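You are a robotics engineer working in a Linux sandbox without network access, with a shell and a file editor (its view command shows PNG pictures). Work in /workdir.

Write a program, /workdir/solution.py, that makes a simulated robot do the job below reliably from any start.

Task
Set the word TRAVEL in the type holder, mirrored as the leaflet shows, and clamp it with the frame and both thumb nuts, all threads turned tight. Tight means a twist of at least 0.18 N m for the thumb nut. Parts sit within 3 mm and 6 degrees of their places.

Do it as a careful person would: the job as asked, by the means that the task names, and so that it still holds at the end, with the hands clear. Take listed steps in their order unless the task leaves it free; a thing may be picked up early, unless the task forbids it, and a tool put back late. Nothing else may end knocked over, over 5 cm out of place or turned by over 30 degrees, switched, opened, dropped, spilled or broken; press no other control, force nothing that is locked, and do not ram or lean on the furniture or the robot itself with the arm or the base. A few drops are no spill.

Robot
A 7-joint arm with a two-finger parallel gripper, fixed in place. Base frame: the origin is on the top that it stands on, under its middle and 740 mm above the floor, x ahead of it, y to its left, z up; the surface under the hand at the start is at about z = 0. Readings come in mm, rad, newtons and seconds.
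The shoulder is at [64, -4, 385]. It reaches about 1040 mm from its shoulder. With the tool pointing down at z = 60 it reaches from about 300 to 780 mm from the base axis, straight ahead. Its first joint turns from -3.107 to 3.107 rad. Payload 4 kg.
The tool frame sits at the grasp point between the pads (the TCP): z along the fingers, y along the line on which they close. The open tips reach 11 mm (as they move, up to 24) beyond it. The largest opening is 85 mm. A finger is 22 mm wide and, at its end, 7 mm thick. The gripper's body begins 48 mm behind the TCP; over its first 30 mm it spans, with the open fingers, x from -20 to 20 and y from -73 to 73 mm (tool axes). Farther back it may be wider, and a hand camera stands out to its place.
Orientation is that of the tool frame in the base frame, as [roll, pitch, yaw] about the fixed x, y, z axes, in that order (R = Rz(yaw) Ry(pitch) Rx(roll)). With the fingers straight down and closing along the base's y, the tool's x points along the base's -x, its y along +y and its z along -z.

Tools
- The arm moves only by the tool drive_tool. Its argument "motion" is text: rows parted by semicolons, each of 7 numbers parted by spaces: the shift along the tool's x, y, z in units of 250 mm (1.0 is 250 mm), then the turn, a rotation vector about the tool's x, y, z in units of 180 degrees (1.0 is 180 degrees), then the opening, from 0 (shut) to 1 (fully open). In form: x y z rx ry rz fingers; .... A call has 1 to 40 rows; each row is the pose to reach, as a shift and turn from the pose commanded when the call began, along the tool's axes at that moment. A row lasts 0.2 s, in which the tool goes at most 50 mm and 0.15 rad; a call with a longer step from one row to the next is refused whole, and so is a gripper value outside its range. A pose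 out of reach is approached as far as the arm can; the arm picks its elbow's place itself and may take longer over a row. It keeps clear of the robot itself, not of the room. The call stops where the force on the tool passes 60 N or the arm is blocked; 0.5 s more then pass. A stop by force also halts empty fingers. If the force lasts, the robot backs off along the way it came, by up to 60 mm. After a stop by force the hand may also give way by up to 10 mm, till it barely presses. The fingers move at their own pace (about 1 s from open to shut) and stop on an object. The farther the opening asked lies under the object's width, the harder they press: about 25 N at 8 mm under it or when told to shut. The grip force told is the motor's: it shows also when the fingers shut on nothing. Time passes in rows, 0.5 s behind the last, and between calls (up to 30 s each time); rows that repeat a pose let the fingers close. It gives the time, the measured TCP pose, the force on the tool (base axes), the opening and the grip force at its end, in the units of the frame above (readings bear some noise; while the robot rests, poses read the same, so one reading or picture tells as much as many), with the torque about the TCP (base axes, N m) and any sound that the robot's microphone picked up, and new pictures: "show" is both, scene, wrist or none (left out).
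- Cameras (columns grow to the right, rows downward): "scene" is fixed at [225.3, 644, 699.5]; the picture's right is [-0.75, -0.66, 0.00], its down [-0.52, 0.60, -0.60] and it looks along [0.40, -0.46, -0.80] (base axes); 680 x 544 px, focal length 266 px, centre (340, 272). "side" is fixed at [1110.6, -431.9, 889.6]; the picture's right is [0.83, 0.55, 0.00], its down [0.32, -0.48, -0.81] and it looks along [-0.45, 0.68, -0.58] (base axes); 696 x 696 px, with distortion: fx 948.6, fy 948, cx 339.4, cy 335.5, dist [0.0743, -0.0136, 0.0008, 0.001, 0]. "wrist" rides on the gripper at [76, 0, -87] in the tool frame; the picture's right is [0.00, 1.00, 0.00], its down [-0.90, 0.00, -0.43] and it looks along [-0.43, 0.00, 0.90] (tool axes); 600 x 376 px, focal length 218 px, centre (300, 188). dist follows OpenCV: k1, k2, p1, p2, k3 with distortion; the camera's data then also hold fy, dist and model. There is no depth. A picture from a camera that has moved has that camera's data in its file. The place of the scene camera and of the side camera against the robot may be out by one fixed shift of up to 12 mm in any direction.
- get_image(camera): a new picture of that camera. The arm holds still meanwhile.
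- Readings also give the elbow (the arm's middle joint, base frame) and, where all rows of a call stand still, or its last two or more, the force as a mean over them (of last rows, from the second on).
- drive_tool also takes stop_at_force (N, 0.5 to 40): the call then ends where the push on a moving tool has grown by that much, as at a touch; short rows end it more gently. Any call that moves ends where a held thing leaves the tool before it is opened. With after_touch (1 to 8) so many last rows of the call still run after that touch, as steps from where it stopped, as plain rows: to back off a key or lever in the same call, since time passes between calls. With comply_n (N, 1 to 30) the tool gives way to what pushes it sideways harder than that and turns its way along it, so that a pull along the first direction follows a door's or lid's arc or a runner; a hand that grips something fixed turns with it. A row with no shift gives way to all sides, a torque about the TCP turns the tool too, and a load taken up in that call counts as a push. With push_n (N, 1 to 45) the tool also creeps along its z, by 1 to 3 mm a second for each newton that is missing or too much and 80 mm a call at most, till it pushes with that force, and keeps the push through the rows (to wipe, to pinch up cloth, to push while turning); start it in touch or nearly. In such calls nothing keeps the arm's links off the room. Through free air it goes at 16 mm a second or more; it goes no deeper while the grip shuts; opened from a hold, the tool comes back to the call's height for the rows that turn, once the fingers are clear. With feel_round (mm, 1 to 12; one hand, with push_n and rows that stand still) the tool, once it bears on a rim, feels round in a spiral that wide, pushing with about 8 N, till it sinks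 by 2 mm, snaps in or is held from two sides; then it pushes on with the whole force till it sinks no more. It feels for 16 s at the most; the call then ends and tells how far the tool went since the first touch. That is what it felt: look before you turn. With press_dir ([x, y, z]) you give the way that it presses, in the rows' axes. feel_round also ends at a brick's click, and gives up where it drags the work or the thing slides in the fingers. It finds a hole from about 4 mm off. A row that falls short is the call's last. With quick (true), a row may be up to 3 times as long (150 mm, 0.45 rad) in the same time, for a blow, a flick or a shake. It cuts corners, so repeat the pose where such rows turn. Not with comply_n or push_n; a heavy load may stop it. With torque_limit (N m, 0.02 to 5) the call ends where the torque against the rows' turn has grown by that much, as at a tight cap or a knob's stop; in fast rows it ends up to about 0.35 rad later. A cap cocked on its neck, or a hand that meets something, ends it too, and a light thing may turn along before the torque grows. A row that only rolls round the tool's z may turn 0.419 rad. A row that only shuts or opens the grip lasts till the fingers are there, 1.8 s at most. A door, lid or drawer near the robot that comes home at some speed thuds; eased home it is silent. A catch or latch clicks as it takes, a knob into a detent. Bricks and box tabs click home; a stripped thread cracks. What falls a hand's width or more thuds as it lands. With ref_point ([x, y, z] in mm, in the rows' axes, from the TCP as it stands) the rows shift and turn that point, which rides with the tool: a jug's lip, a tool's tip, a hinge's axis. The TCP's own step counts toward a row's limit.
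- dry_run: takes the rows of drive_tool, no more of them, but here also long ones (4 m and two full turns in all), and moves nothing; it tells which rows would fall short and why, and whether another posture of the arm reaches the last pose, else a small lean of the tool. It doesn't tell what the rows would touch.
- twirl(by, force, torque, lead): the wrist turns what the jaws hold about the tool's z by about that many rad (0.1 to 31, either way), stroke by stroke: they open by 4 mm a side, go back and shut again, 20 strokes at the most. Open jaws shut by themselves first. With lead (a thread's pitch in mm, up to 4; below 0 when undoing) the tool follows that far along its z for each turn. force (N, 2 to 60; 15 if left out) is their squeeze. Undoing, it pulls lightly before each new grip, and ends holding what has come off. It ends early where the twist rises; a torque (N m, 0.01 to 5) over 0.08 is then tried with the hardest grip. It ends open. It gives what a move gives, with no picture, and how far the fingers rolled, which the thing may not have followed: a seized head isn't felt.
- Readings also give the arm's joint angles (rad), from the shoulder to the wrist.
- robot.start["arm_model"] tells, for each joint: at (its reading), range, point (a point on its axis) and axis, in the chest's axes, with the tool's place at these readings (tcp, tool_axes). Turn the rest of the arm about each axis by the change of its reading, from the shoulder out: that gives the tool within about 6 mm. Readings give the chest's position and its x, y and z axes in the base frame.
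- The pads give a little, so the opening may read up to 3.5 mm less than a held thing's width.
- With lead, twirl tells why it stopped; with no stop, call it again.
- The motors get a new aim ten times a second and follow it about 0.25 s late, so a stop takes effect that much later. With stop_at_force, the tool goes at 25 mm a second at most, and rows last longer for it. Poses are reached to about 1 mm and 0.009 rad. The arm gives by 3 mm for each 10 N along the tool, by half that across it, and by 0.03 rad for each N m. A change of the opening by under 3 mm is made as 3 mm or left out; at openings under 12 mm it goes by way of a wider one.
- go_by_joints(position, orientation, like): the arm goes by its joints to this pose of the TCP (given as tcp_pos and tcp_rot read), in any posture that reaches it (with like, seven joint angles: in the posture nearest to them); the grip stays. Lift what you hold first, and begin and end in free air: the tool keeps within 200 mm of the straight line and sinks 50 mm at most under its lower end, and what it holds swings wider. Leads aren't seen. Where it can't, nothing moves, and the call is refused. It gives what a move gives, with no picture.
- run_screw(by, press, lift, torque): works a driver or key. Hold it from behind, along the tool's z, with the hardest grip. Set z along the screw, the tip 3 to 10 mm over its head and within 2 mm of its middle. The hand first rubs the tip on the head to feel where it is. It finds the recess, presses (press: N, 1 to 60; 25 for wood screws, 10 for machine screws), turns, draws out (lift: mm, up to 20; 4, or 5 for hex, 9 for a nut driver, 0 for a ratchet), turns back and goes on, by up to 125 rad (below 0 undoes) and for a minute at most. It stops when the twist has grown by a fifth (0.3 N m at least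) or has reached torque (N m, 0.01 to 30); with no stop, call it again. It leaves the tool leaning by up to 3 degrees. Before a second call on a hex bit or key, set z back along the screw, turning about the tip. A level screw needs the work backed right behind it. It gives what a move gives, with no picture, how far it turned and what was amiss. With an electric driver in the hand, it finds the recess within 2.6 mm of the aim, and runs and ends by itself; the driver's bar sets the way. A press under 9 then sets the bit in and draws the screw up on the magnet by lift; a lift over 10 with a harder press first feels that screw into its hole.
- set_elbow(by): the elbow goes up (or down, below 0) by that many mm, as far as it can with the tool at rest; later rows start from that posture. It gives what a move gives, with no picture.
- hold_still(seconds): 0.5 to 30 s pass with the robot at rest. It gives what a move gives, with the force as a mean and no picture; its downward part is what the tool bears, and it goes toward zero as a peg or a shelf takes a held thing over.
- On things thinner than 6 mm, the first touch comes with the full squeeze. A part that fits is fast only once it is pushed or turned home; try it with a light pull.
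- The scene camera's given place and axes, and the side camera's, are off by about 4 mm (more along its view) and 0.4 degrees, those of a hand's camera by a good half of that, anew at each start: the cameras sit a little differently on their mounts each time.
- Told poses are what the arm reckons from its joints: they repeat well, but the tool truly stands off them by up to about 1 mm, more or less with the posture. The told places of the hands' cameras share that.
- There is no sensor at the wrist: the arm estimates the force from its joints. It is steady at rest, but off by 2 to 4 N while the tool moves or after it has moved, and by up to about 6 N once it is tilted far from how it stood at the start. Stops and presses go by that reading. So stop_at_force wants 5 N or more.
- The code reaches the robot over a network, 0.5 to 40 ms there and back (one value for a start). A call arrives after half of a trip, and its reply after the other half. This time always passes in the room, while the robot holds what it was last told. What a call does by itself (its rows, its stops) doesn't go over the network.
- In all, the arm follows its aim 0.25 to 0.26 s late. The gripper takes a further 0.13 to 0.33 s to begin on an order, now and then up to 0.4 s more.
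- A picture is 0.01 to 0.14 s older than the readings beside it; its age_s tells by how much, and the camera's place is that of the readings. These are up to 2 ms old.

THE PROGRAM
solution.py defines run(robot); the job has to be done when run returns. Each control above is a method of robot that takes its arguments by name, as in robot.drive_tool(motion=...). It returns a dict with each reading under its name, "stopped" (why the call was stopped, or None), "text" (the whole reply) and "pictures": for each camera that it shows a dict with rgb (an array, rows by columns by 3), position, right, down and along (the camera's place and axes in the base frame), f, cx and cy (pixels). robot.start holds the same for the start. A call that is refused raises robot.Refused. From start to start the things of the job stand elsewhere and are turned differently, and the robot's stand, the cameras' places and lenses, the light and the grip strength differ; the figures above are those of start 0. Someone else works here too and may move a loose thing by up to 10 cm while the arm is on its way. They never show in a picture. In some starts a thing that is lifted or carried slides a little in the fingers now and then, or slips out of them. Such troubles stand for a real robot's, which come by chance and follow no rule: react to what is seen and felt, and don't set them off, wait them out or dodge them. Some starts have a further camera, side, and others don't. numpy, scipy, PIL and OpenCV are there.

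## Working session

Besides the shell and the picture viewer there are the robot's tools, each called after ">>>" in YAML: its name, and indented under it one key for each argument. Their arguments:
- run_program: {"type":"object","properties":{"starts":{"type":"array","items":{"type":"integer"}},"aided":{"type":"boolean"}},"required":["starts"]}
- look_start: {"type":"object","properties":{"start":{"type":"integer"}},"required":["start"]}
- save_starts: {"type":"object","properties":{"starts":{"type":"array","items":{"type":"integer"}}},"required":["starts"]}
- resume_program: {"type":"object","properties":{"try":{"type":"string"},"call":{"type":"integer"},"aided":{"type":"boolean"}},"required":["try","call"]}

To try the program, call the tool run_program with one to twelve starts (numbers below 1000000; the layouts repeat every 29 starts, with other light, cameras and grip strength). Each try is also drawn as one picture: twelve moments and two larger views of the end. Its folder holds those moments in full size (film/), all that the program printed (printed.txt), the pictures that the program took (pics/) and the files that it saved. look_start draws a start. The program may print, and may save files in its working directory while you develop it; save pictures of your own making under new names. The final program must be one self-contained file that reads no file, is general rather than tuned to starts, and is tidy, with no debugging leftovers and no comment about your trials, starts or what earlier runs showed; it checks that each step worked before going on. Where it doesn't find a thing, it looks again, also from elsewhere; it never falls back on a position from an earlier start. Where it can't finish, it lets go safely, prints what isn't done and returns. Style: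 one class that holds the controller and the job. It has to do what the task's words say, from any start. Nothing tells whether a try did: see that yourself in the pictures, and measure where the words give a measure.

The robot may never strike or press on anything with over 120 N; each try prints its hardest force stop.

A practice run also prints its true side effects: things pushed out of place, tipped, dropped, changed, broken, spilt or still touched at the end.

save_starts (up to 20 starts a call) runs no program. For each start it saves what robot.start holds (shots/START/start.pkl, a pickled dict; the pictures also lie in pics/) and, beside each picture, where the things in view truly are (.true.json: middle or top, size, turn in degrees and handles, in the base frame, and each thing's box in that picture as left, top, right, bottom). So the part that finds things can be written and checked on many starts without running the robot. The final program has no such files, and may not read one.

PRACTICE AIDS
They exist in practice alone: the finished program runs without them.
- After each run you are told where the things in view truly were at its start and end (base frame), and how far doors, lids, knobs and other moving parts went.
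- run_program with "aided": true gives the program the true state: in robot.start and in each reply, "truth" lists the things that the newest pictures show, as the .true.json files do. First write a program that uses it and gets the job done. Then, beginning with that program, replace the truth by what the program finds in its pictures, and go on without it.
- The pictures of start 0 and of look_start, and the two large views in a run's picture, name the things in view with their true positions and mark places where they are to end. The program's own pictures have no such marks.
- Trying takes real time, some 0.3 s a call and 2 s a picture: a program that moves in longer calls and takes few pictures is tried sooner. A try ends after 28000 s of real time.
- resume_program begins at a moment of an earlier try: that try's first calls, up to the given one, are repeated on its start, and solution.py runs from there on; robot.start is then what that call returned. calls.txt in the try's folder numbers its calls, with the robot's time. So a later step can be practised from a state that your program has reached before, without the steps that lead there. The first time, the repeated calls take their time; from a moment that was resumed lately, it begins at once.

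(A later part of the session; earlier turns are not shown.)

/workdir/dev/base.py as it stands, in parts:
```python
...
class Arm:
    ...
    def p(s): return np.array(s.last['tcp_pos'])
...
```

```bash
cd /workdir; cat > dev/util.py <<'E'
import pickle,cv2,numpy as np
def load(path): return pickle.load(open(path,'rb'))
def bgr(p): return np.ascontiguousarray(p['rgb'][:,:,::-1])
def sheet(ims,cols,path='/tmp/a.png',scale=1):
    ims=list(ims); h=max(i.shape[0] for i in ims); w=max(i.shape[1] for i in ims)
    ims=[cv2.copyMakeBorder(i if i.ndim==3 else cv2.cvtColor(i,cv2.COLOR_GRAY2BGR),0,h-i.shape[0],0,w-i.shape[1],0) for i in ims]
    while len(ims)%cols: ims.append(ims[0]*0)
    im=np.vstack([np.hstack(ims[k:k+cols]) for k in range(0,len(ims),cols)])
    if scale!=1: im=cv2.resize(im,None,fx=scale,fy=scale,interpolation=cv2.INTER_CUBIC if scale>1 else cv2.INTER_AREA)
    cv2.imwrite(path,im)
def proj(p,X):
    d=np.asarray(X,float)-p['position']; z=d@p['along']
    return np.stack([p['cx']+p['f']*(d@p['right'])/z,p['cy']+p['f']*(d@p['down'])/z],-1)
def ortho(p,c,yaw,z,w,h,res):
    a=np.radians(yaw); ex=np.array([np.cos(a),np.sin(a),0]); ey=np.array([-np.sin(a),np.cos(a),0])
    xs=(np.arange(int(w/res))+.5)*res-w/2; ys=h/2-(np.arange(int(h/res))+.5)*res
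    X=np.array([c[0],c[1],z])+xs[None,:,None]*ex+ys[:,None,None]*ey
    uv=proj(p,X).astype(np.float32)
    return cv2.remap(bgr(p),uv[...,0]-.5,uv[...,1]-.5,cv2.INTER_CUBIC)
E
python - <<'E'
import sys; sys.path.insert(0,'dev')
from util import *
L=load('runs/005_start1/log.pkl')
W=lambda i:L[i]['pictures']['wrist']
sheet([bgr(W(i)) for i in (7,11,15,28)],2,'/tmp/a.png',1.6)
sheet([bgr(W(i))[60:200,230:370] for i in (22,23,24,25,26,27,29,30,31,32)],5,'/tmp/b.png',2.6)
cv2.imwrite('/tmp/c.png',cv2.resize(bgr(W(35))[180:350,200:600][::-1,::-1],None,fx=3,fy=3,interpolation=cv2.INTER_CUBIC))
E
```

```text
(no output)
```

View /tmp/a.png

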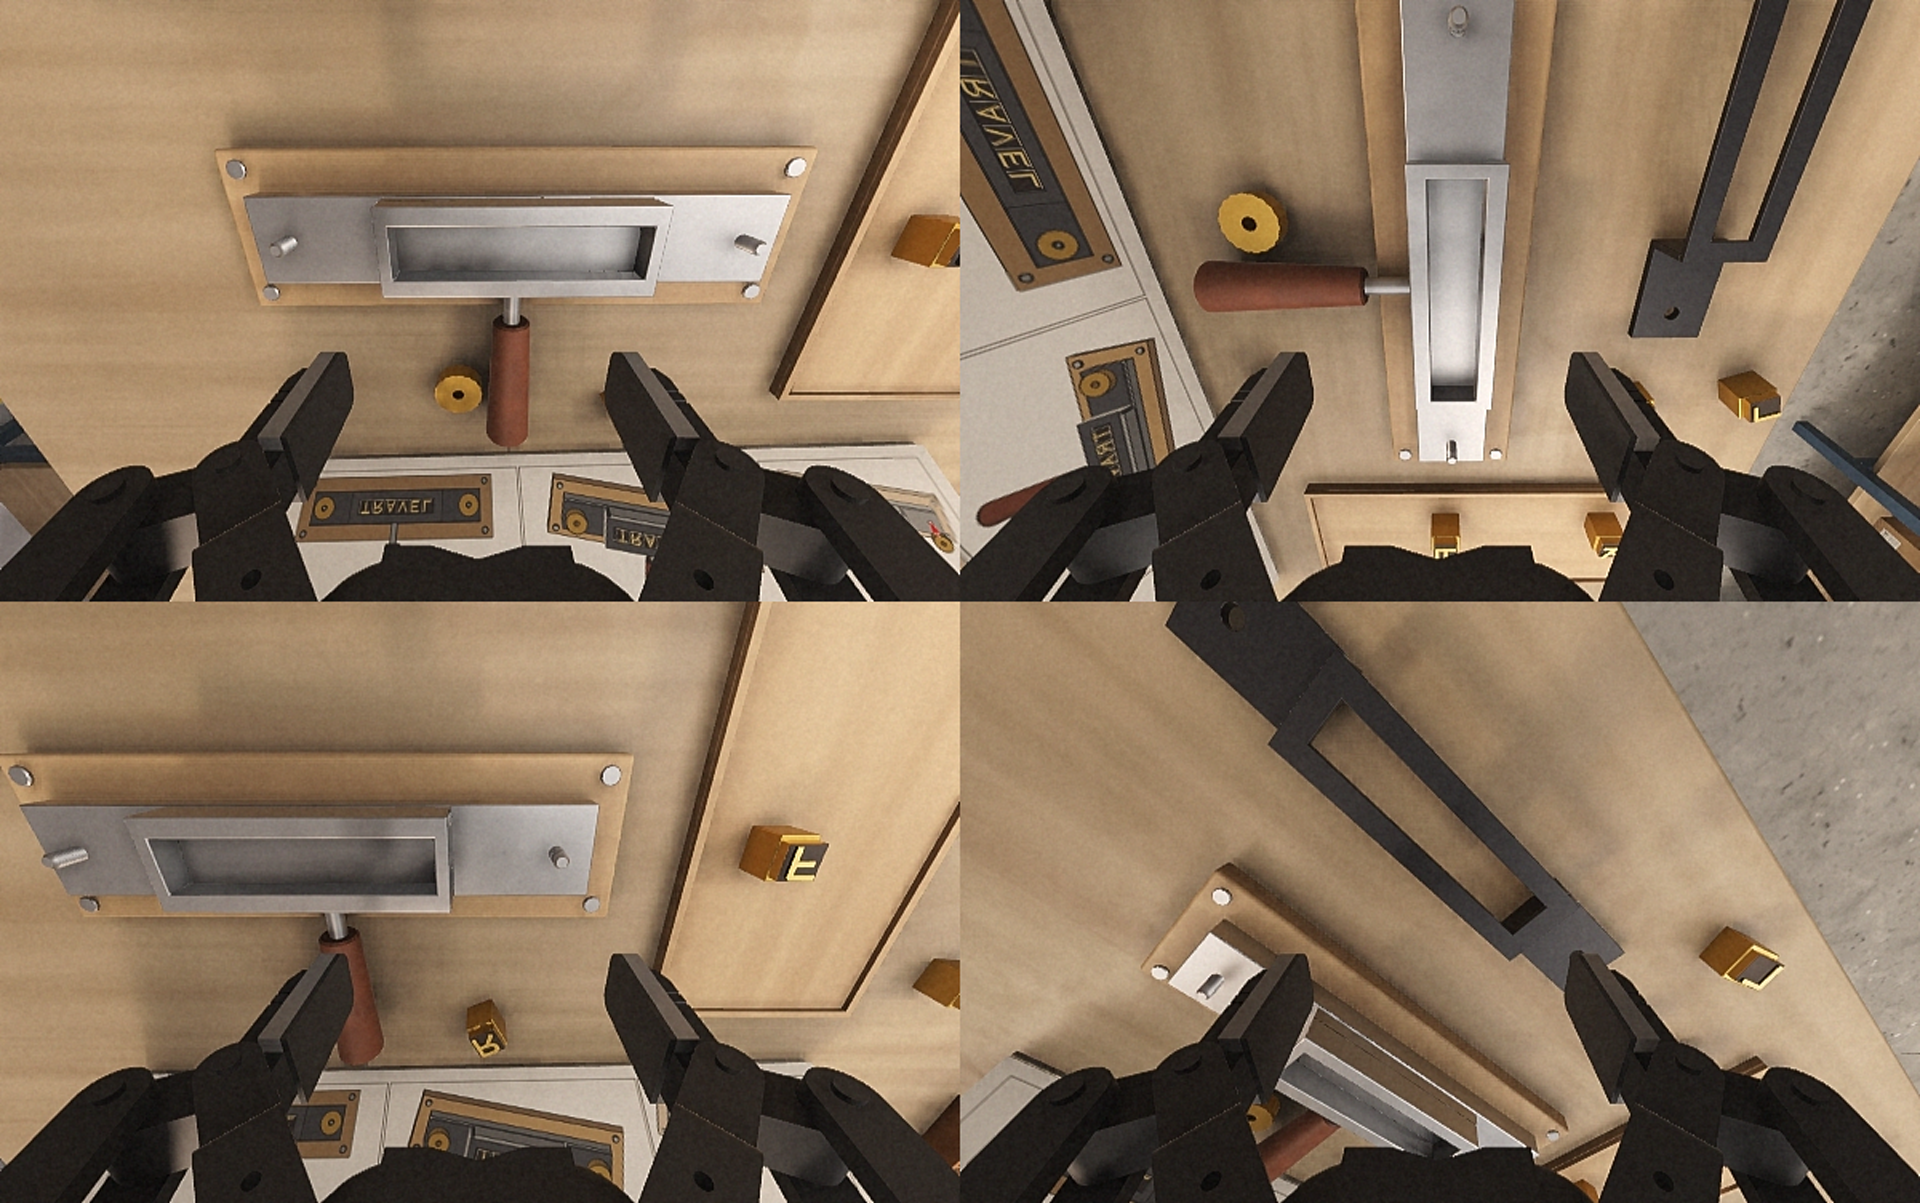

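View /tmp/b.png

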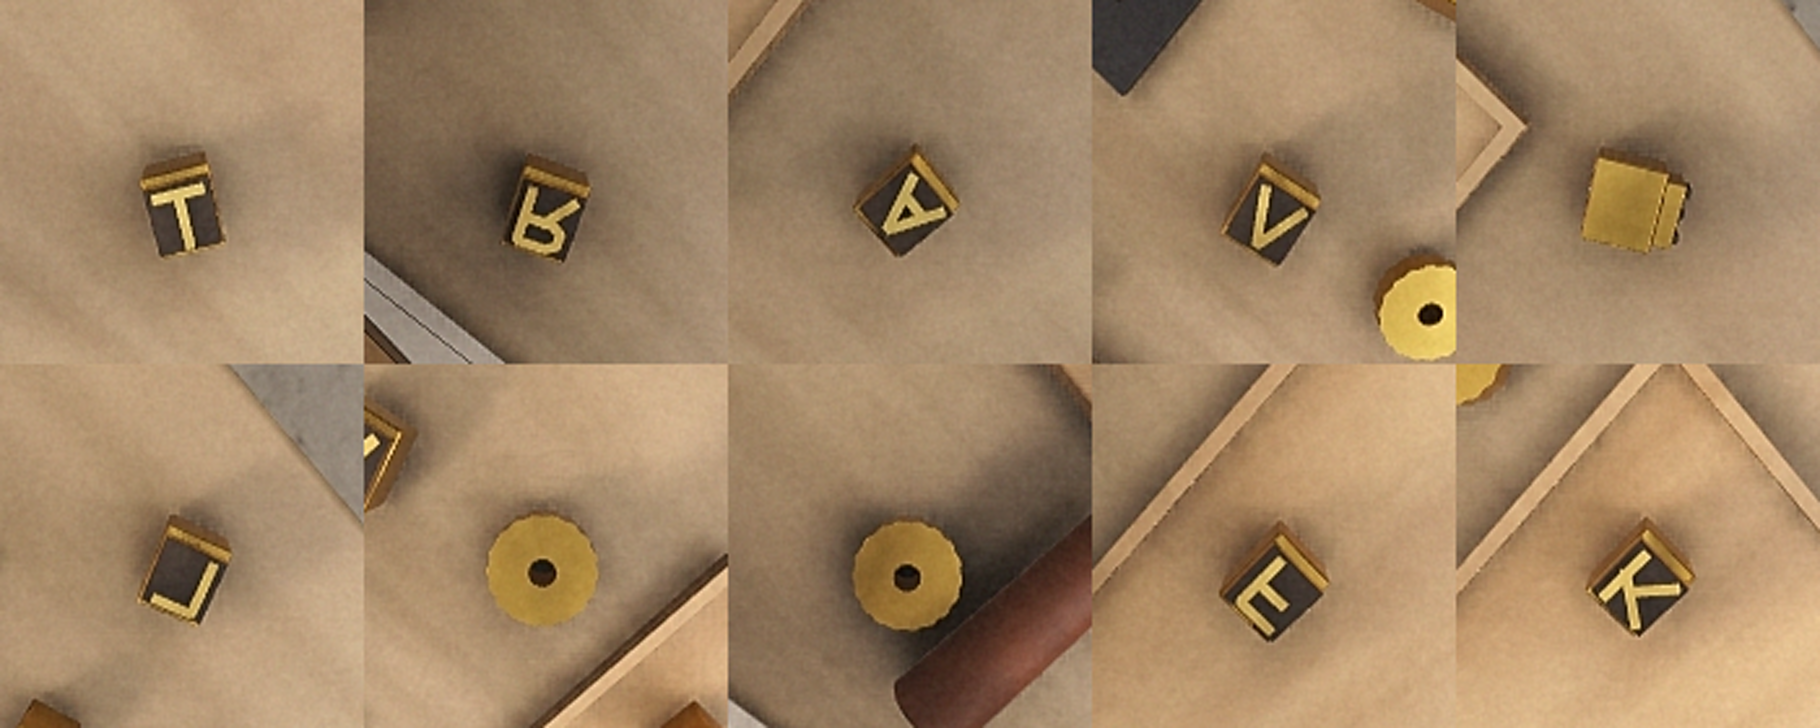

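View /tmp/c.png

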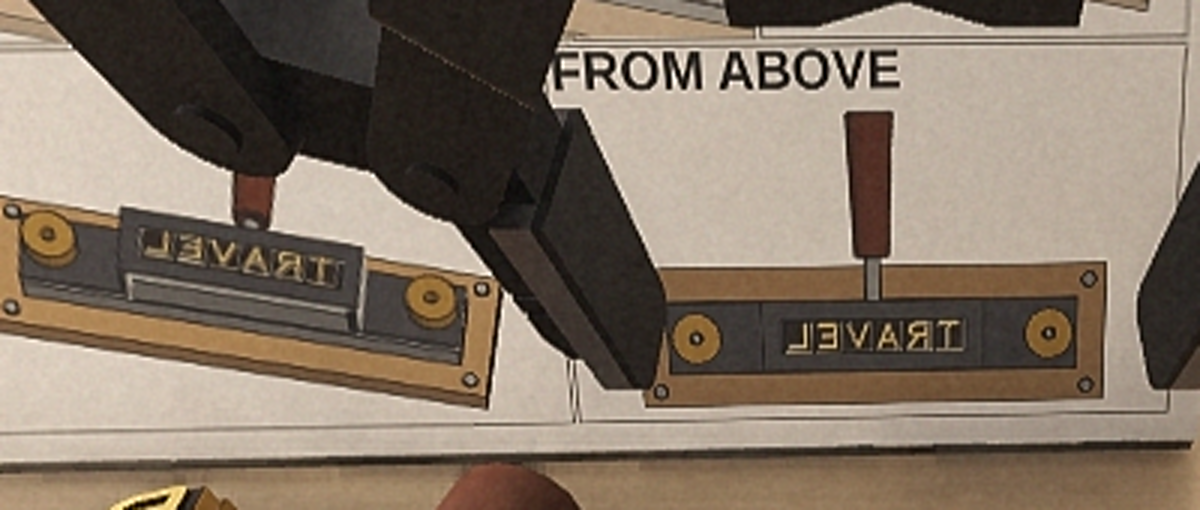

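```bash
cd /workdir; python - <<'E'
import sys; sys.path.insert(0,'dev')
from util import *
L=load('runs/005_start1/log.pkl')
W=lambda i:L[i]['pictures']['wrist']
def tri(obs):
    A=np.zeros((3,3));b=np.zeros(3)
    for i,(u,v) in obs:
        p=W(i); u=(u%960+.5)/1.6; v=(v%602+.5)/1.6
        r=p['along']+p['right']*(u-p['cx'])/p['f']+p['down']*(v-p['cy'])/p['f']; r/=np.linalg.norm(r)
        M=np.eye(3)-np.outer(r,r); A+=M; b+=M@p['position']
    X=np.linalg.solve(A,b); d=X-[576,-59,0]
    return np.round([(d[0]+d[1])*.7071,(d[1]-d[0])*.7071,d[2]],1)
for n,o in {
 'blk +x-y':[(7,(372,207)),(11,(1509,164)),(15,(128,817))],
 'blk -x-y':[(7,(672,204)),(11,(1492,408)),(15,(449,816))],
 'blk -x+y':[(7,(656,296)),(11,(1415,409)),(15,(451,911))],
 'blk +x+y':[(7,(385,296)),(11,(1406,165)),(15,(161,911))],
 'in +x-y':[(7,(386,227)),(11,(1490,178)),(15,(149,838))],
 'in -x+y':[(7,(645,279)),(11,(1431,401)),(15,(437,895))],
 'stud+ top':[(7,(277,249)),(11,(1457,14)),(15,(49,861))],
 'stud- top':[(7,(757,248)),(11,(1452,458)),(15,(562,860))],
 'stud+ base':[(7,(291,243)),(11,(1458,32)),(15,(81,854))],
 'stud- base':[(7,(741,242)),(11,(1452,444)),(15,(557,852))],
 'screw-x-y':[(7,(796,167)),(11,(1496,453)),(15,(610,775))],
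 'screw-x+y':[(7,(750,291)),(11,(1405,454)),(15,(591,904))],
 'screw+x-y':[(7,(235,168)),(15,(20,775)),(28,(1221,896))],
 'bar+x-y':[(7,(245,197)),(15,(20,805)),(28,(1210,933))],
 'bar-x-y':[(7,(788,194)),(15,(599,804)),(11,(1483,460))],
 'plate+x-y':[(7,(216,149)),(28,(1220,868))],
 'plate-x-y':[(7,(817,147)),(15,(633,753))],
 'floor-x+y':[(7,(633,268)),(11,(1432,386)),(15,(434,882))],
 'handle start':[(7,(512,325)),(11,(1365,286)),(15,(340,940))],
 'handle end':[(7,(507,432)),(11,(1200,285)),(15,(361,1050))],
}.items(): print(n,tri(o))
for i in (7,11): print(L[i]['tcp_pos'],L[i]['tcp_rot'],{k:v for k,v in W(i).items() if k!='rgb'})
# told hand-eye
from scipy.spatial.transform import Rotation as Rot
for i in (3,7,11,22,33):
    R=Rot.from_euler('xyz',L[i]['tcp_rot']).as_matrix(); p=W(i)
    print(np.round(R.T@(p['position']-L[i]['tcp_pos']),2),np.round(R.T@p['along'],4),np.round(R.T@p['right'],4))
print(L[7]['text'])
E
```

```text
blk +x-y [ 41.4 -25.3  40.1]
blk -x-y [-69.9 -26.2  40.5]
blk -x+y [-70.1  10.7  41.5]
blk +x+y [41.  10.3 42.6]
in +x-y [ 36.7 -18.3  40.9]
in -x+y [-64.7   3.3  41.7]
stud+ top [85.2 -6.8 33.5]
stud- top [-112.4   -7.5   33.4]
stud+ base [82.8 -7.1 24.8]
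stud- base [-112.3   -7.7   23.9]
screw-x-y [-133.4  -36.8   12.6]
screw-x+y [-133.9   21.5   12. ]
screw+x-y [102.8 -37.1  16.8]
bar+x-y [ 95.5 -27.2  27.2]
bar-x-y [-127.2  -27.    22.2]
plate+x-y [110.9 -44.5  12.9]
plate-x-y [-139.3  -45.5   14.3]
floor-x+y [-62.9   2.2  32.7]
handle start [-14.3  35.5  20.7]
handle end [-13.7 111.5  18.8]
[558.3, -41.3, 84.6] [3.138, 0.0, -0.789] {'position': array([611.9, -94.4, 171.8]), 'right': array([-0.7078, -0.7064,  0.0012]), 'down': array([-0.6375,  0.6395,  0.4297]), 'along': array([-0.3044,  0.3034, -0.9029]), 'f': 218.4, 'cx': 300.0, 'cy': 188.0, 'age_s': 0.037}
[558.3, -76.0, 84.8] [3.141, 0.0, 0.782] {'position': array([611.7, -22.3, 172.3]), 'right': array([ 0.7062, -0.708 ,  0.001 ]), 'down': array([-0.6399, -0.6375,  0.429 ]), 'along': array([-0.3031, -0.3036, -0.9033]), 'f': 218.4, 'cx': 300.0, 'cy': 188.0, 'age_s': 0.022}
[ 75.47   0.28 -87.53] [-4.311e-01  5.000e-04  9.023e-01] [2.2e-03 1.0e+00 5.0e-04]
[ 75.45  -0.31 -87.2 ] [-0.4298 -0.001   0.9029] [0.0026 1.     0.0024]
[ 75.73  -0.42 -87.5 ] [-0.429   0.0013  0.9033] [ 2.1e-03  1.0e+00 -4.0e-04]
[ 75.25  -0.55 -87.5 ] [-0.4281  0.0013  0.9037] [ 2.7e-03  1.0e+00 -2.0e-04]
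[ 75.11   0.19 -87.28] [-4.292e-01 -2.000e-04  9.033e-01] [1.6e-03 1.0e+00 8.0e-04]
taken
```

```bash
cd /workdir
python - <<'E'
import sys; sys.path.insert(0,'dev')
from util import *
L=load('runs/005_start1/log.pkl')
W=lambda i:L[i]['pictures']['wrist']
sheet([bgr(W(15))[110:210,0:130],bgr(W(15))[110:210,250:380],bgr(W(28))[200:300,110:240],bgr(W(28))[250:350,200:330],bgr(W(19))[110:210,200:330],bgr(W(18))[110:210,235:365]],3,'/tmp/a.png',5)
im=cv2.imread('shots/1/pics/000_side.png')[0:240,140:360]; im2=cv2.imread('shots/0/pics/000_side.png')[220:460,0:220];im3=cv2.imread('shots/17/pics/000_side.png')[60:360,0:220]
sheet([im,im2,im3,bgr(L[1]['pictures']['side'])[60:330,200:420]],4,'/tmp/b.png',2.2)
E
```

```text
(no output)
```

View /tmp/a.png

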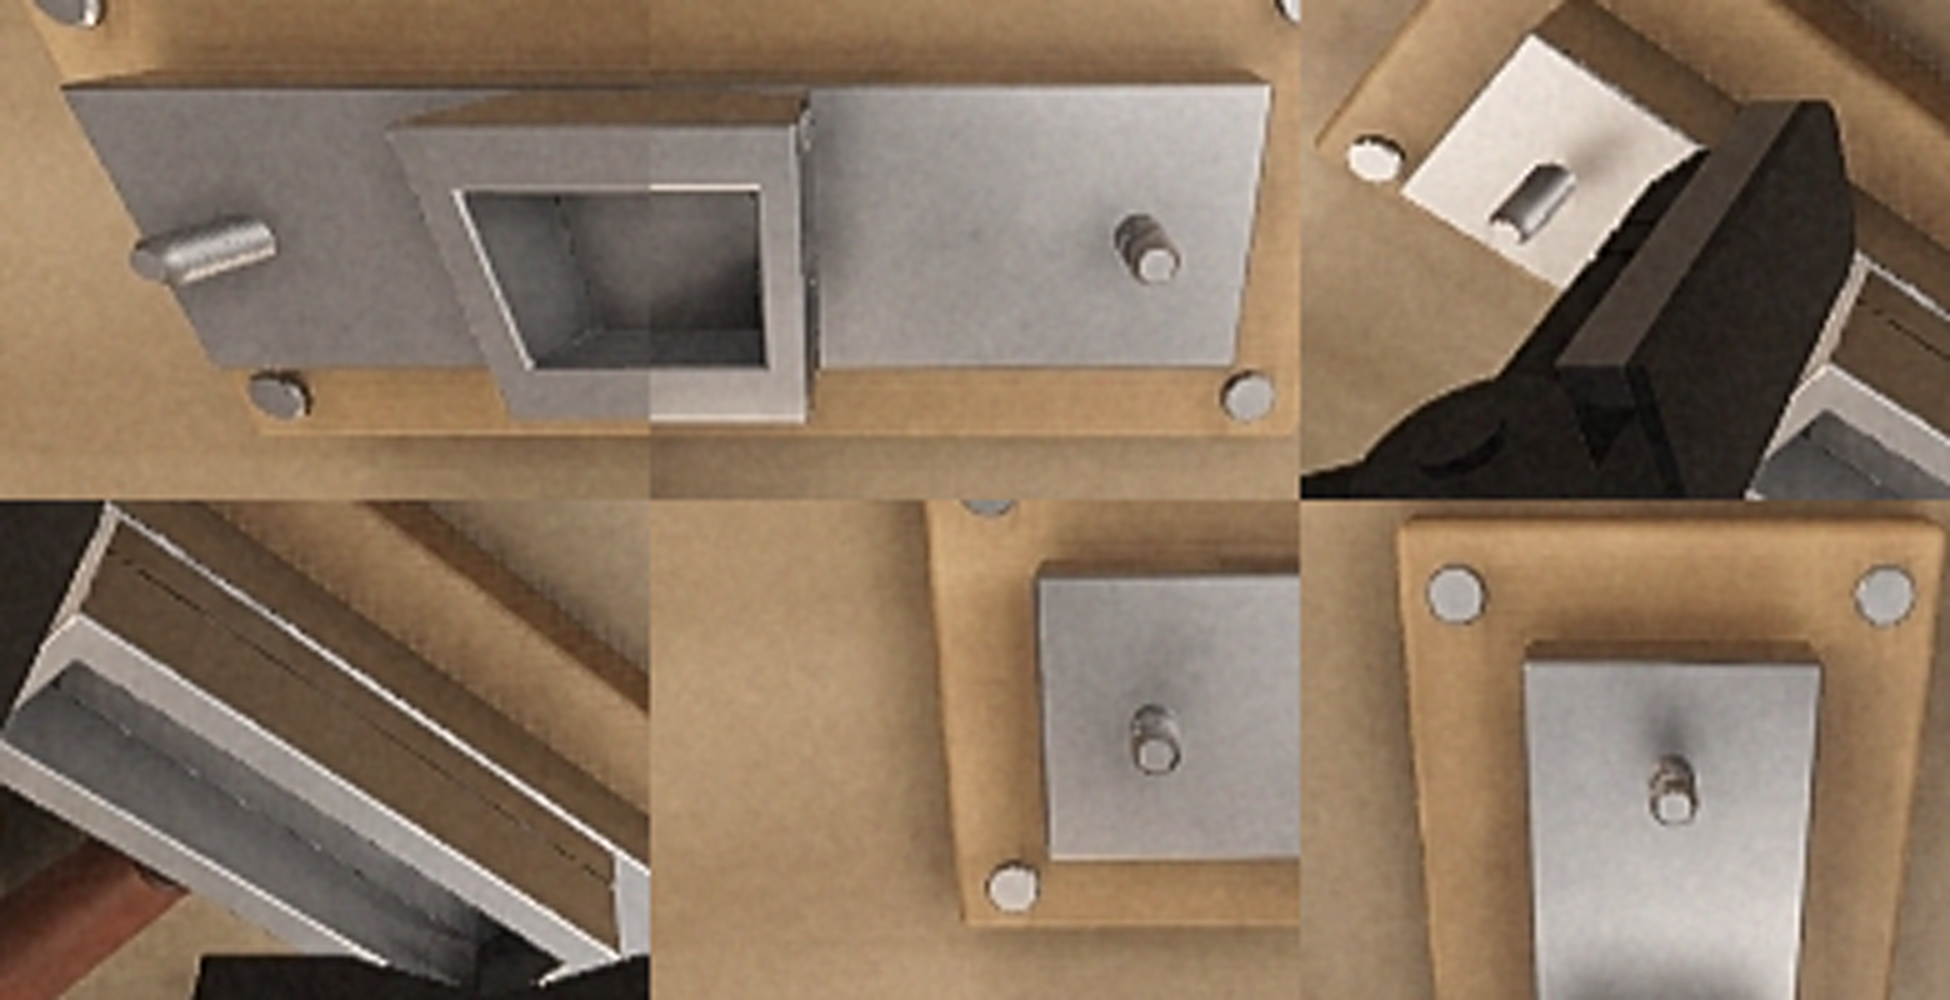

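View /tmp/b.png

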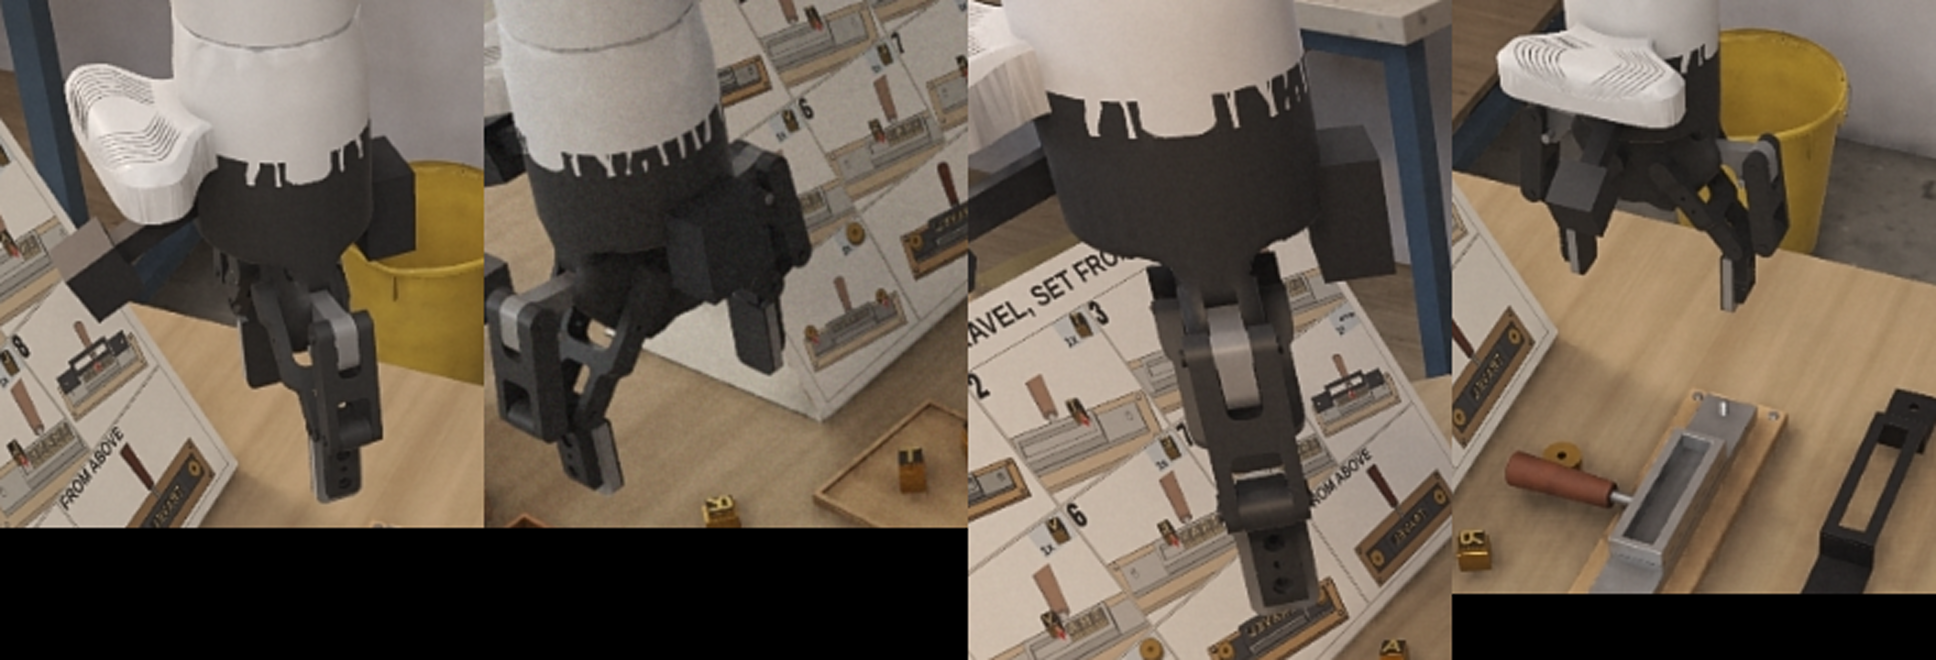

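```bash
cd /workdir; cat > dev/fitdims.py <<'E'
import sys; sys.path.insert(0,'dev')
from util import *
from scipy.spatial.transform import Rotation as Rot
from scipy.optimize import least_squares
from scipy.ndimage import map_coordinates
def rect(a,b,z,cx=0,cy=0):
    c=np.array([[cx-a,cy-b,z],[cx+a,cy-b,z],[cx+a,cy+b,z],[cx-a,cy+b,z]],float)
    return [(c[i],c[(i+1)%4]) for i in range(4)]
def circ(x,y,z,r,n=12):
    a=np.arange(n+1)*2*np.pi/n; r=r/np.cos(np.pi/n)
    c=np.stack([x+r*np.cos(a),y+r*np.sin(a),z+0*a],1); return [(c[i],c[i+1]) for i in range(n)]
def cam(p,he):
    R=np.stack([p['right'],p['down'],p['along']],1)
    return p['position']+R@he[:3], R@Rot.from_rotvec(he[3:6]/1000).as_matrix(), p['f']*(1+he[6]/1000)
def pr(c,X):
    d=(X-c[0])@c[1]; return np.array([300,188])+c[2]*d[:,:2]/d[:,2:]
def blocked(o,X,boxes):
    bad=np.zeros(len(X),bool); d=o-X
    for lo,hi in boxes:
        lo=np.array(lo)+.4; hi=np.array(hi)-.4
        with np.errstate(all='ignore'):
            t1=(lo-X)/d; t2=(hi-X)/d
        a=np.minimum(t1,t2).max(1); b=np.maximum(t1,t2).min(1)
        bad|=(a<b)&(b>0)&(a<1)
    return bad
def fit(views,model,P,free,ranges=(6,4,3,2,2,2),perview=0,fing=True,thr=4):
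    names=list(P); 
    segs=model(P)[0]; ns=[max(1,int(np.linalg.norm(b-a)/2.5)) for a,b in segs]
    idx=np.concatenate([[i]*n for i,n in enumerate(ns)]); ts=np.concatenate([(np.arange(n)+.5)/n for n in ns])[:,None]
    def pts(P):
        S=np.array(model(P)[0]); X=S[idx,0]*(1-ts)+S[idx,1]*ts; T=S[idx,1]-S[idx,0]; T/=np.linalg.norm(T,axis=1)[:,None]
        R=Rot.from_euler('ZYX',[P['yaw'],P.get('pitch',0),P.get('roll',0)],degrees=True).as_matrix(); o=np.array([P['x'],P['y'],P.get('z',0)])
        return X,X@R.T+o,T@R.T,R,o
    he=lambda P:np.array([P[f'he{i}'] for i in range(7)])
    off=np.zeros((len(views),3))
    def camv(P,k,off):
        c=cam(views[k],he(P)); return (c[0]+off[k],c[1],c[2])
    for rg in ranges:
        obs=[]; Xl,X,T,R,o=pts(P)
        for k,p in enumerate(views):
            c=camv(P,k,off); uv=pr(c,X); t=pr(c,X+T*.1)-uv; t/=np.linalg.norm(t,axis=1)[:,None]; n=t[:,::-1]*[1,-1]
            ok=~blocked((c[0]-o)@R,Xl,model(P)[1])&(uv[:,0]>8)&(uv[:,0]<592)&(uv[:,1]>8)&(uv[:,1]<368)&((X-c[0])@c[1][:,2]>20)
            if fing: ok&=~((uv[:,1]>215)&(abs(uv[:,0]-300)>72))&(uv[:,1]<330)
            s=np.arange(-rg-1,rg+1.01,.25); im=p['rgb'].astype(np.float32)
            G=uv[:,None,None]+n[:,None,None]*s[None,:,None,None]+t[:,None,None]*np.array([-1,0,1])[None,None,:,None]-.5
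            V=np.stack([map_coordinates(im[...,ch],[G[...,1],G[...,0]],order=1,mode='nearest').mean(2) for ch in range(3)],-1)
            g=np.linalg.norm(V[:,6:]-V[:,:-6],axis=2); ss=s[3:-3]
            j=np.argmax(g*np.exp(-(ss/rg)**2*.5),1).clip(2,len(ss)-3); ar=np.arange(len(j))
            a,b,cc=g[ar,j-2],g[ar,j],g[ar,j+2]; e=ss[j]+.5*np.clip(.5*(a-cc)/np.minimum(a-2*b+cc,-1e-6),-1,1)
            ok&=(b>thr*3)&(abs(e)<rg-.3)
            obs.append((ok,(uv+n*e[:,None])[ok],n[ok]))
        def res(x):
            Q={**P,**dict(zip(free,x))}; X=pts(Q)[1]; of=x[len(free):].reshape(-1,3) if perview else off
            r=[((pr(camv(Q,k,of),X[ok])-m)*n).sum(1) for k,(ok,m,n) in enumerate(obs)]
            return np.concatenate(r+([of.ravel()*.3] if perview else []))
        x0=np.array([P[f] for f in free]+(list(off.ravel()) if perview else []),float)
        r=least_squares(res,x0,loss='cauchy',f_scale=.15*rg,max_nfev=12)
        P={**P,**dict(zip(free,r.x))}
        if perview: off=r.x[len(free):].reshape(-1,3)
    print('med res',np.median(abs(r.fun)),len(r.fun)); print({k:round(float(v),2) for k,v in P.items()})
    if perview: print(np.round(off,2).T)
    ims=[]
    for k,p in enumerate(views):
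        im=cv2.resize(bgr(p),None,fx=3,fy=3,interpolation=cv2.INTER_CUBIC); uv=pr(camv(P,k,off),pts(P)[1])[obs[k][0]]
        for q in uv: cv2.circle(im,tuple(int(v) for v in q*3),1,(0,255,0),-1)
        ims.append(im)
    return P,ims
def holder(P):
    s=rect(P['ba'],P['bb'],P['bz'])+rect(P['sa'],P['sb'],P['sz'])+rect(P['ka'],P['kb'],P['kz'])+rect(P['fa'],P['fb'],P['fz'])
    for i in (-1,1):
        s+=circ(i*P['tx'],0,P['tz'],P['tr'],8)
        for j in (-1,1): s+=circ(i*P['cx'],j*P['cy'],P['cz'],P['cr'])
    ka,kb,kz,sa,sb=P['ka'],P['kb'],P['kz'],P['sa'],P['sb']
    boxes=[([-P['ba'],-P['bb'],0],[P['ba'],P['bb'],P['bz']]),([-ka,sb,0],[ka,kb,kz]),([-ka,-kb,0],[ka,-sb,kz]),([sa,-kb,0],[ka,kb,kz]),([-ka,-kb,0],[-sa,kb,kz])]
    return s,boxes
if __name__=='__main__':
    L=load('runs/005_start1/log.pkl'); V=[L[i]['pictures']['wrist'] for i in range(2,22)]
    P=dict(x=571.2,y=-74.6,yaw=45,ba=111,bb=19,bz=23,sa=50.7,sb=10.8,sz=41,ka=55.5,kb=18,kz=41,fa=50,fb=10.5,fz=30,tx=98,tz=34,tr=2.3,cx=118.5,cy=29.3,cz=13,cr=3.5,**{f'he{i}':0 for i in range(7)})
    P,ims=fit(V,holder,P,['x','y','yaw']+[f'he{i}' for i in range(6)],(5,4,3))
    P,ims=fit(V,holder,P,[k for k in P if k not in('he6',)],(3,3,2,2,2))
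    P,ims=fit(V,holder,P,[k for k in P],(2,1.5))
    P,ims=fit(V,holder,P,[k for k in P],(1.5,),perview=1)
    sheet([ims[5][230:600,380:1600],ims[13][230:600,0:1220]],1,'/tmp/a.png',1.4)
E
time python dev/fitdims.py
```

```text
med res 0.35541042244456367 7863
{'x': 569.35, 'y': -73.61, 'yaw': 45.02, 'ba': 111.0, 'bb': 19.0, 'bz': 23.0, 'sa': 50.7, 'sb': 10.8, 'sz': 41.0, 'ka': 55.5, 'kb': 18.0, 'kz': 41.0, 'fa': 50.0, 'fb': 10.5, 'fz': 30.0, 'tx': 98.0, 'tz': 34.0, 'tr': 2.3, 'cx': 118.5, 'cy': 29.3, 'cz': 13.0, 'cr': 3.5, 'he0': 0.42, 'he1': 1.82, 'he2': 2.89, 'he3': 0.53, 'he4': -2.39, 'he5': 3.4, 'he6': 0.0}
med res 0.24020052752515747 7203
{'x': 569.26, 'y': -73.57, 'yaw': 45.03, 'ba': 109.51, 'bb': 18.58, 'bz': 9.13, 'sa': 49.08, 'sb': 10.67, 'sz': 27.01, 'ka': 53.48, 'kb': 17.61, 'kz': 27.15, 'fa': -12812.43, 'fb': -6761.98, 'fz': -11161.28, 'tx': 94.97, 'tz': 21.29, 'tr': 1.9, 'cx': 116.06, 'cy': 28.0, 'cz': -0.57, 'cr': 3.37, 'he0': 0.26, 'he1': -4.1, 'he2': 18.5, 'he3': 3.39, 'he4': -1.22, 'he5': 3.29, 'he6': 0.0}
med res 0.39569293499422165 33401
{'x': 569.28, 'y': -73.53, 'yaw': 45.02, 'ba': 109.68, 'bb': 18.57, 'bz': 12.3, 'sa': 49.01, 'sb': 10.66, 'sz': 30.11, 'ka': 53.49, 'kb': 17.59, 'kz': 30.3, 'fa': -16696.41, 'fb': -8827.94, 'fz': -14576.98, 'tx': 94.95, 'tz': 24.4, 'tr': 1.88, 'cx': 116.08, 'cy': 27.98, 'cz': 2.71, 'cr': 3.35, 'he0': 0.23, 'he1': -2.72, 'he2': 16.57, 'he3': 3.58, 'he4': -1.04, 'he5': 3.33, 'he6': -6.1}
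med res 0.38511611049245076 41928
{'x': 568.73, 'y': -74.21, 'yaw': 45.28, 'ba': 111.17, 'bb': 18.84, 'bz': 114.56, 'sa': 49.79, 'sb': 10.8, 'sz': 132.88, 'ka': 54.28, 'kb': 17.83, 'kz': 133.0, 'fa': -17464.91, 'fb': -9247.87, 'fz': -15188.65, 'tx': 96.43, 'tz': 126.91, 'tr': 1.89, 'cx': 117.76, 'cy': 28.39, 'cz': 104.85, 'cr': 3.36, 'he0': 0.27, 'he1': 41.72, 'he2': -78.57, 'he3': 3.99, 'he4': 0.64, 'he5': -0.78, 'he6': -5.99}
[[ 1.57  0.1  -0.25 -0.49 -0.58 -0.87 -0.2  -0.91 -0.64 -0.31 -0.36 -0.57
   4.11 -0.69 -0.44 -0.86  0.19  0.02  1.33  0.05]
 [ 0.51  0.11 -0.31 -0.3   0.01 -0.29 -0.26  0.4  -0.5  -0.14 -0.95 -0.62
   2.66 -0.99 -1.58 -1.73  1.21  1.5   0.45  0.65]
 [-2.52 -0.74 -0.08 -0.52  0.2  -0.62  0.45 -0.46  0.52 -0.41 -0.44 -0.79
   9.43 -0.38 -0.86 -0.49 -0.31 -0.35 -1.04 -0.28]]
real	0m32.016s
user	0m39.717s
sys	0m0.756s
```

View /tmp/a.png

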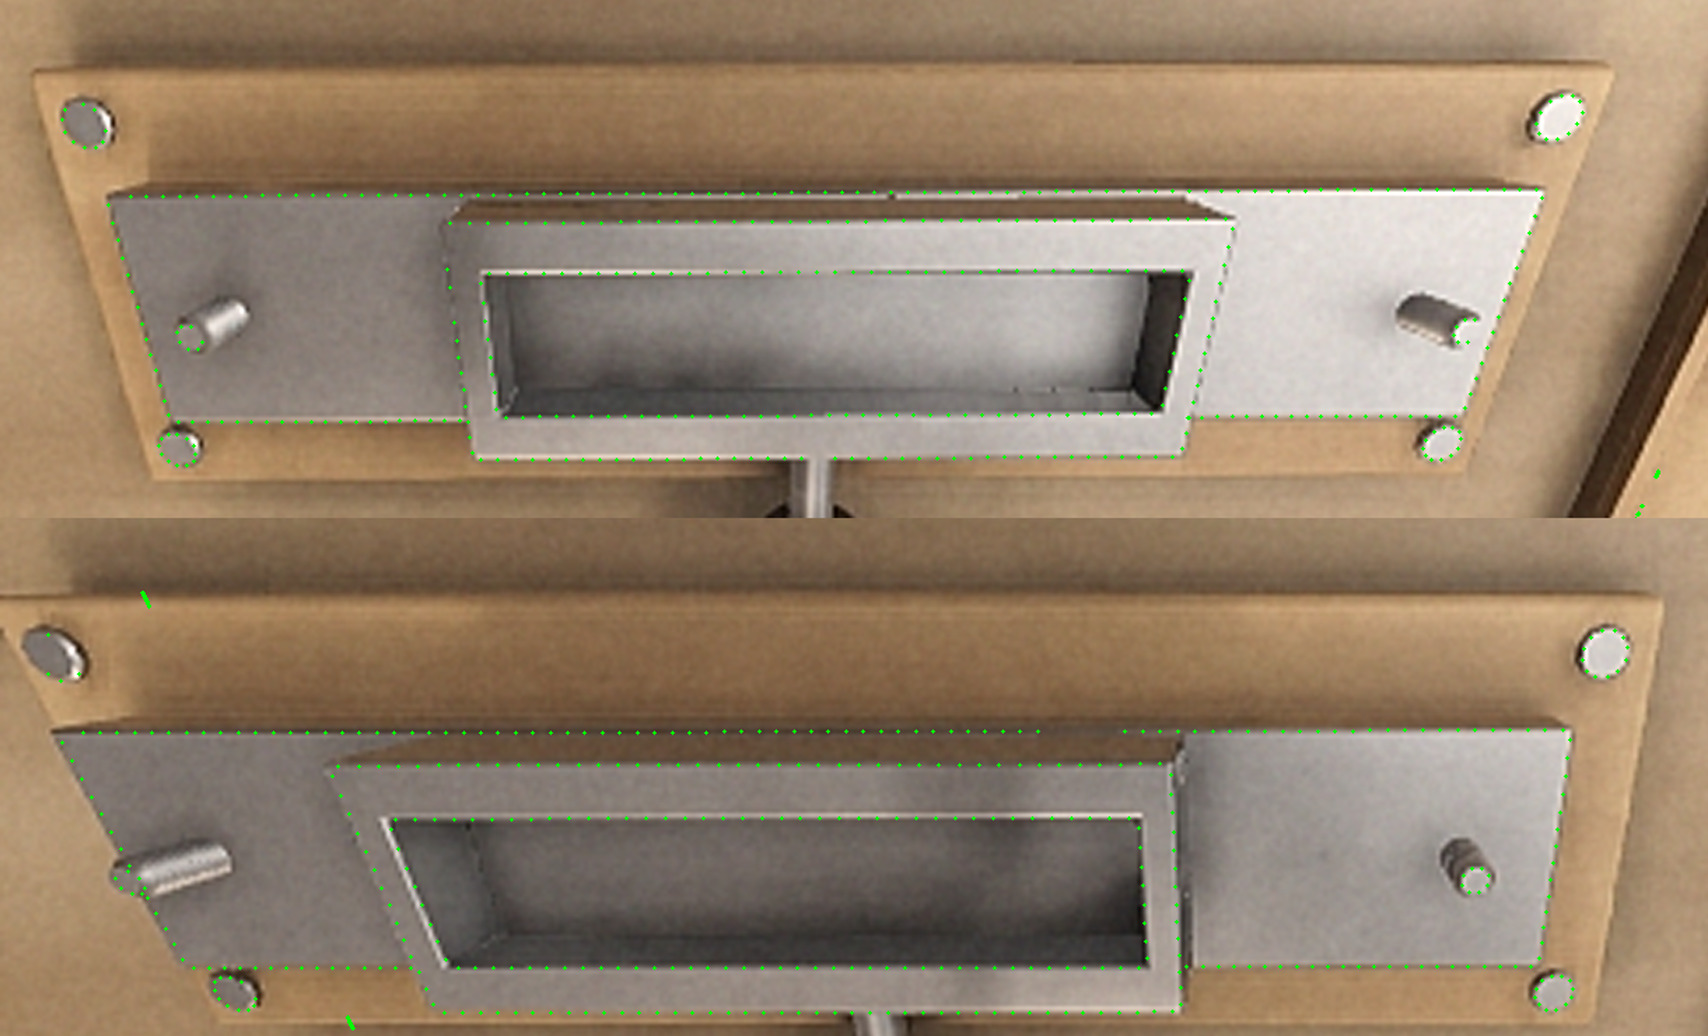

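```bash
cd /workdir; cat > /tmp/f.py <<'E'
import sys; sys.path.insert(0,'dev')
from fitdims import *
L=load('runs/005_start1/log.pkl'); V=[L[i]['pictures']['wrist'] for i in range(2,22)]
P=dict(x=569.3,y=-73.6,yaw=45,ba=110,bb=18.6,bz=22,sa=49.2,sb=10.7,sz=40,ka=53.5,kb=17.6,kz=40,fa=49,fb=10.3,fz=28,tx=95,tz=34,tr=1.9,cx=116,cy=28,cz=12.5,cr=3.4,**{f'he{i}':0 for i in range(7)})
P,ims=fit(V,holder,P,['x','y','yaw']+[f'he{i}' for i in range(6)],(5,4,3))
fr=[k for k in P if k not in('he6','bz','fa','fb')]
P,ims=fit(V,holder,P,fr,(3,3,2,2,2),perview=1)
P,ims=fit(V,holder,P,fr+['fa','fb','he6'],(3,2,1.5),perview=1)
E=[]
for i in range(2,22):
    R=Rot.from_euler('xyz',L[i]['tcp_rot']).as_matrix(); p=L[i]['pictures']['wrist']
    E.append(p['position']-(L[i]['tcp_pos']+R@[75.5,0,-87.4]))
print(np.round(E,2).T)
E
python /tmp/f.py
```

```text
med res 0.27813579834252583 7933
{'x': 569.23, 'y': -73.58, 'yaw': 45.01, 'ba': 110.0, 'bb': 18.6, 'bz': 22.0, 'sa': 49.2, 'sb': 10.7, 'sz': 40.0, 'ka': 53.5, 'kb': 17.6, 'kz': 40.0, 'fa': 49.0, 'fb': 10.3, 'fz': 28.0, 'tx': 95.0, 'tz': 34.0, 'tr': 1.9, 'cx': 116.0, 'cy': 28.0, 'cz': 12.5, 'cr': 3.4, 'he0': 0.23, 'he1': 1.51, 'he2': 6.77, 'he3': 3.73, 'he4': -1.08, 'he5': 3.59, 'he6': 0.0}
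med res 0.18314785083339222 8053
{'x': 569.22, 'y': -73.59, 'yaw': 45.09, 'ba': 109.46, 'bb': 18.55, 'bz': 22.0, 'sa': 49.19, 'sb': 10.65, 'sz': 39.81, 'ka': 53.55, 'kb': 17.59, 'kz': 39.92, 'fa': 49.0, 'fb': 10.3, 'fz': 28.67, 'tx': 95.07, 'tz': 34.01, 'tr': 1.88, 'cx': 115.98, 'cy': 27.93, 'cz': 12.36, 'cr': 3.31, 'he0': 0.05, 'he1': 1.03, 'he2': 7.1, 'he3': 1.57, 'he4': 0.28, 'he5': 2.91, 'he6': 0.0}
[[ 0.49 -0.17 -0.03 -0.38 -0.2  -0.34  0.11 -0.05 -0.05  0.18 -0.15  0.09
   0.34 -0.09  0.3  -0.14  0.16 -0.07  0.09 -0.01]
 [-0.2  -0.05 -0.33  0.01 -0.01  0.07 -0.12  0.27  0.12  0.15 -0.22 -0.07
  -0.09 -0.03 -0.09 -0.07  0.43  0.11  0.09  0.07]
 [-0.4  -0.27 -0.11  0.1  -0.39  0.08  0.32  0.53  0.39  0.19 -0.44 -0.41
   0.07  0.16 -0.33  0.09  0.4   0.16 -0.6   0.29]]
med res 0.18293441553493547 7961
{'x': 569.2, 'y': -73.59, 'yaw': 45.08, 'ba': 109.47, 'bb': 18.54, 'bz': 22.0, 'sa': 49.2, 'sb': 10.65, 'sz': 39.83, 'ka': 53.58, 'kb': 17.58, 'kz': 39.91, 'fa': 49.41, 'fb': 10.98, 'fz': 26.97, 'tx': 95.06, 'tz': 34.03, 'tr': 1.87, 'cx': 115.94, 'cy': 27.9, 'cz': 12.46, 'cr': 3.3, 'he0': 0.05, 'he1': 0.98, 'he2': 7.26, 'he3': 1.32, 'he4': 0.38, 'he5': 3.07, 'he6': -0.91}
[[ 0.5  -0.2  -0.07 -0.45 -0.17 -0.35  0.14 -0.02 -0.05  0.23 -0.15  0.14
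   0.34 -0.11  0.27 -0.16  0.13 -0.09  0.17 -0.03]
 [-0.16 -0.11 -0.35 -0.04  0.05  0.07 -0.03  0.39  0.16  0.14 -0.2  -0.06
  -0.13 -0.02 -0.09 -0.07  0.28  0.1   0.05  0.05]
 [-0.51 -0.26 -0.11  0.11 -0.31  0.1   0.27  0.43  0.31  0.19 -0.42 -0.5
   0.09  0.2  -0.23  0.14  0.12  0.17 -0.53  0.34]]
[[-0.51 -0.18 -0.29 -0.24  0.    0.18  0.14  0.04 -0.06 -0.13 -0.32 -0.22
  -0.35  0.07 -0.71 -0.24 -0.18 -0.02 -0.51 -0.1 ]
 [ 0.21  0.22  0.2   0.2   0.27  0.26  0.75  0.19  0.59  0.46  0.37  0.47
   0.28  0.04  0.39  0.26  0.3   0.11  0.21  0.37]
 [ 0.17  0.13  0.   -0.2   0.1  -0.2   0.12 -0.27  0.    0.1   0.2   0.2
  -0.1   0.   -0.2   0.17  0.   -0.17  0.08 -0.3 ]]
```

```bash
cd /workdir; cat > /tmp/f.py <<'E'
import sys; sys.path.insert(0,'dev')
from fitdims import *
L=load('runs/005_start1/log.pkl'); V=[L[i]['pictures']['wrist'] for i in (6,8,10,11,12,13,18,25,27,28)]
def frame(P):
    a,b,h,wa,wb,fa,ft,t=[P[k] for k in 'a b h wa wb fa ft t'.split()]
    s=rect(a,b,h)+rect(wa,wb,h)
    for i in (-1,1):
        s+=circ(i*P['hx'],0,ft,P['hr'])
        A=np.array
        s+=[(A([i*fa,-b,ft]),A([i*fa,b,ft])),(A([i*fa,-b,0]),A([i*fa,b,0]))]
        for j in (-1,1): s+=[(A([i*a,j*b,ft]),A([i*fa,j*b,ft])),(A([i*a,j*b,0]),A([i*fa,j*b,0])),(A([i*a,j*b,ft]),A([i*a,j*b,h]))]
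    return s,[([-a,wb,h-t],[a,b,h]),([-a,-b,h-t],[a,-wb,h]),([wa,-b,h-t],[a,b,h]),([-a,-b,h-t],[-wa,b,h]),([a-4,-b,0],[a,b,h]),([-a,-b,0],[-a+4,b,h]),([a,-b,0],[fa,b,ft]),([-fa,-b,0],[-a,b,ft])]
P=dict(x=702,y=-104,yaw=46,z=-5,a=60,b=18,h=26,wa=49,wb=9,fa=110,ft=4,t=4,hx=95,hr=3.5,he0=.05,he1=1.03,he2=7.1,he3=1.5,he4=.3,he5=3,he6=0)
P,ims=fit(V,frame,P,['x','y','yaw','z'],(5,4,3))
P,ims=fit(V,frame,P,'x y yaw z a b wa wb fa ft hx hr'.split(),(4,3,2,2))
sheet([ims[9][0:800,350:1300],ims[3][0:700,1150:1800]],2,'/tmp/a.png',1.2)
E
python /tmp/f.py
```

```text
med res 0.43189773739418447 1949
{'x': 701.81, 'y': -103.93, 'yaw': 45.59, 'z': -1.4, 'a': 60.0, 'b': 18.0, 'h': 26.0, 'wa': 49.0, 'wb': 9.0, 'fa': 110.0, 'ft': 4.0, 't': 4.0, 'hx': 95.0, 'hr': 3.5, 'he0': 0.05, 'he1': 1.03, 'he2': 7.1, 'he3': 1.5, 'he4': 0.3, 'he5': 3.0, 'he6': 0.0}
med res 0.21831281609233666 1926
{'x': 701.76, 'y': -104.04, 'yaw': 45.58, 'z': -1.67, 'a': 59.44, 'b': 18.03, 'h': 26.0, 'wa': 50.2, 'wb': 8.6, 'fa': 110.05, 'ft': 4.61, 't': 4.0, 'hx': 95.02, 'hr': 3.74, 'he0': 0.05, 'he1': 1.03, 'he2': 7.1, 'he3': 1.5, 'he4': 0.3, 'he5': 3.0, 'he6': 0.0}
```

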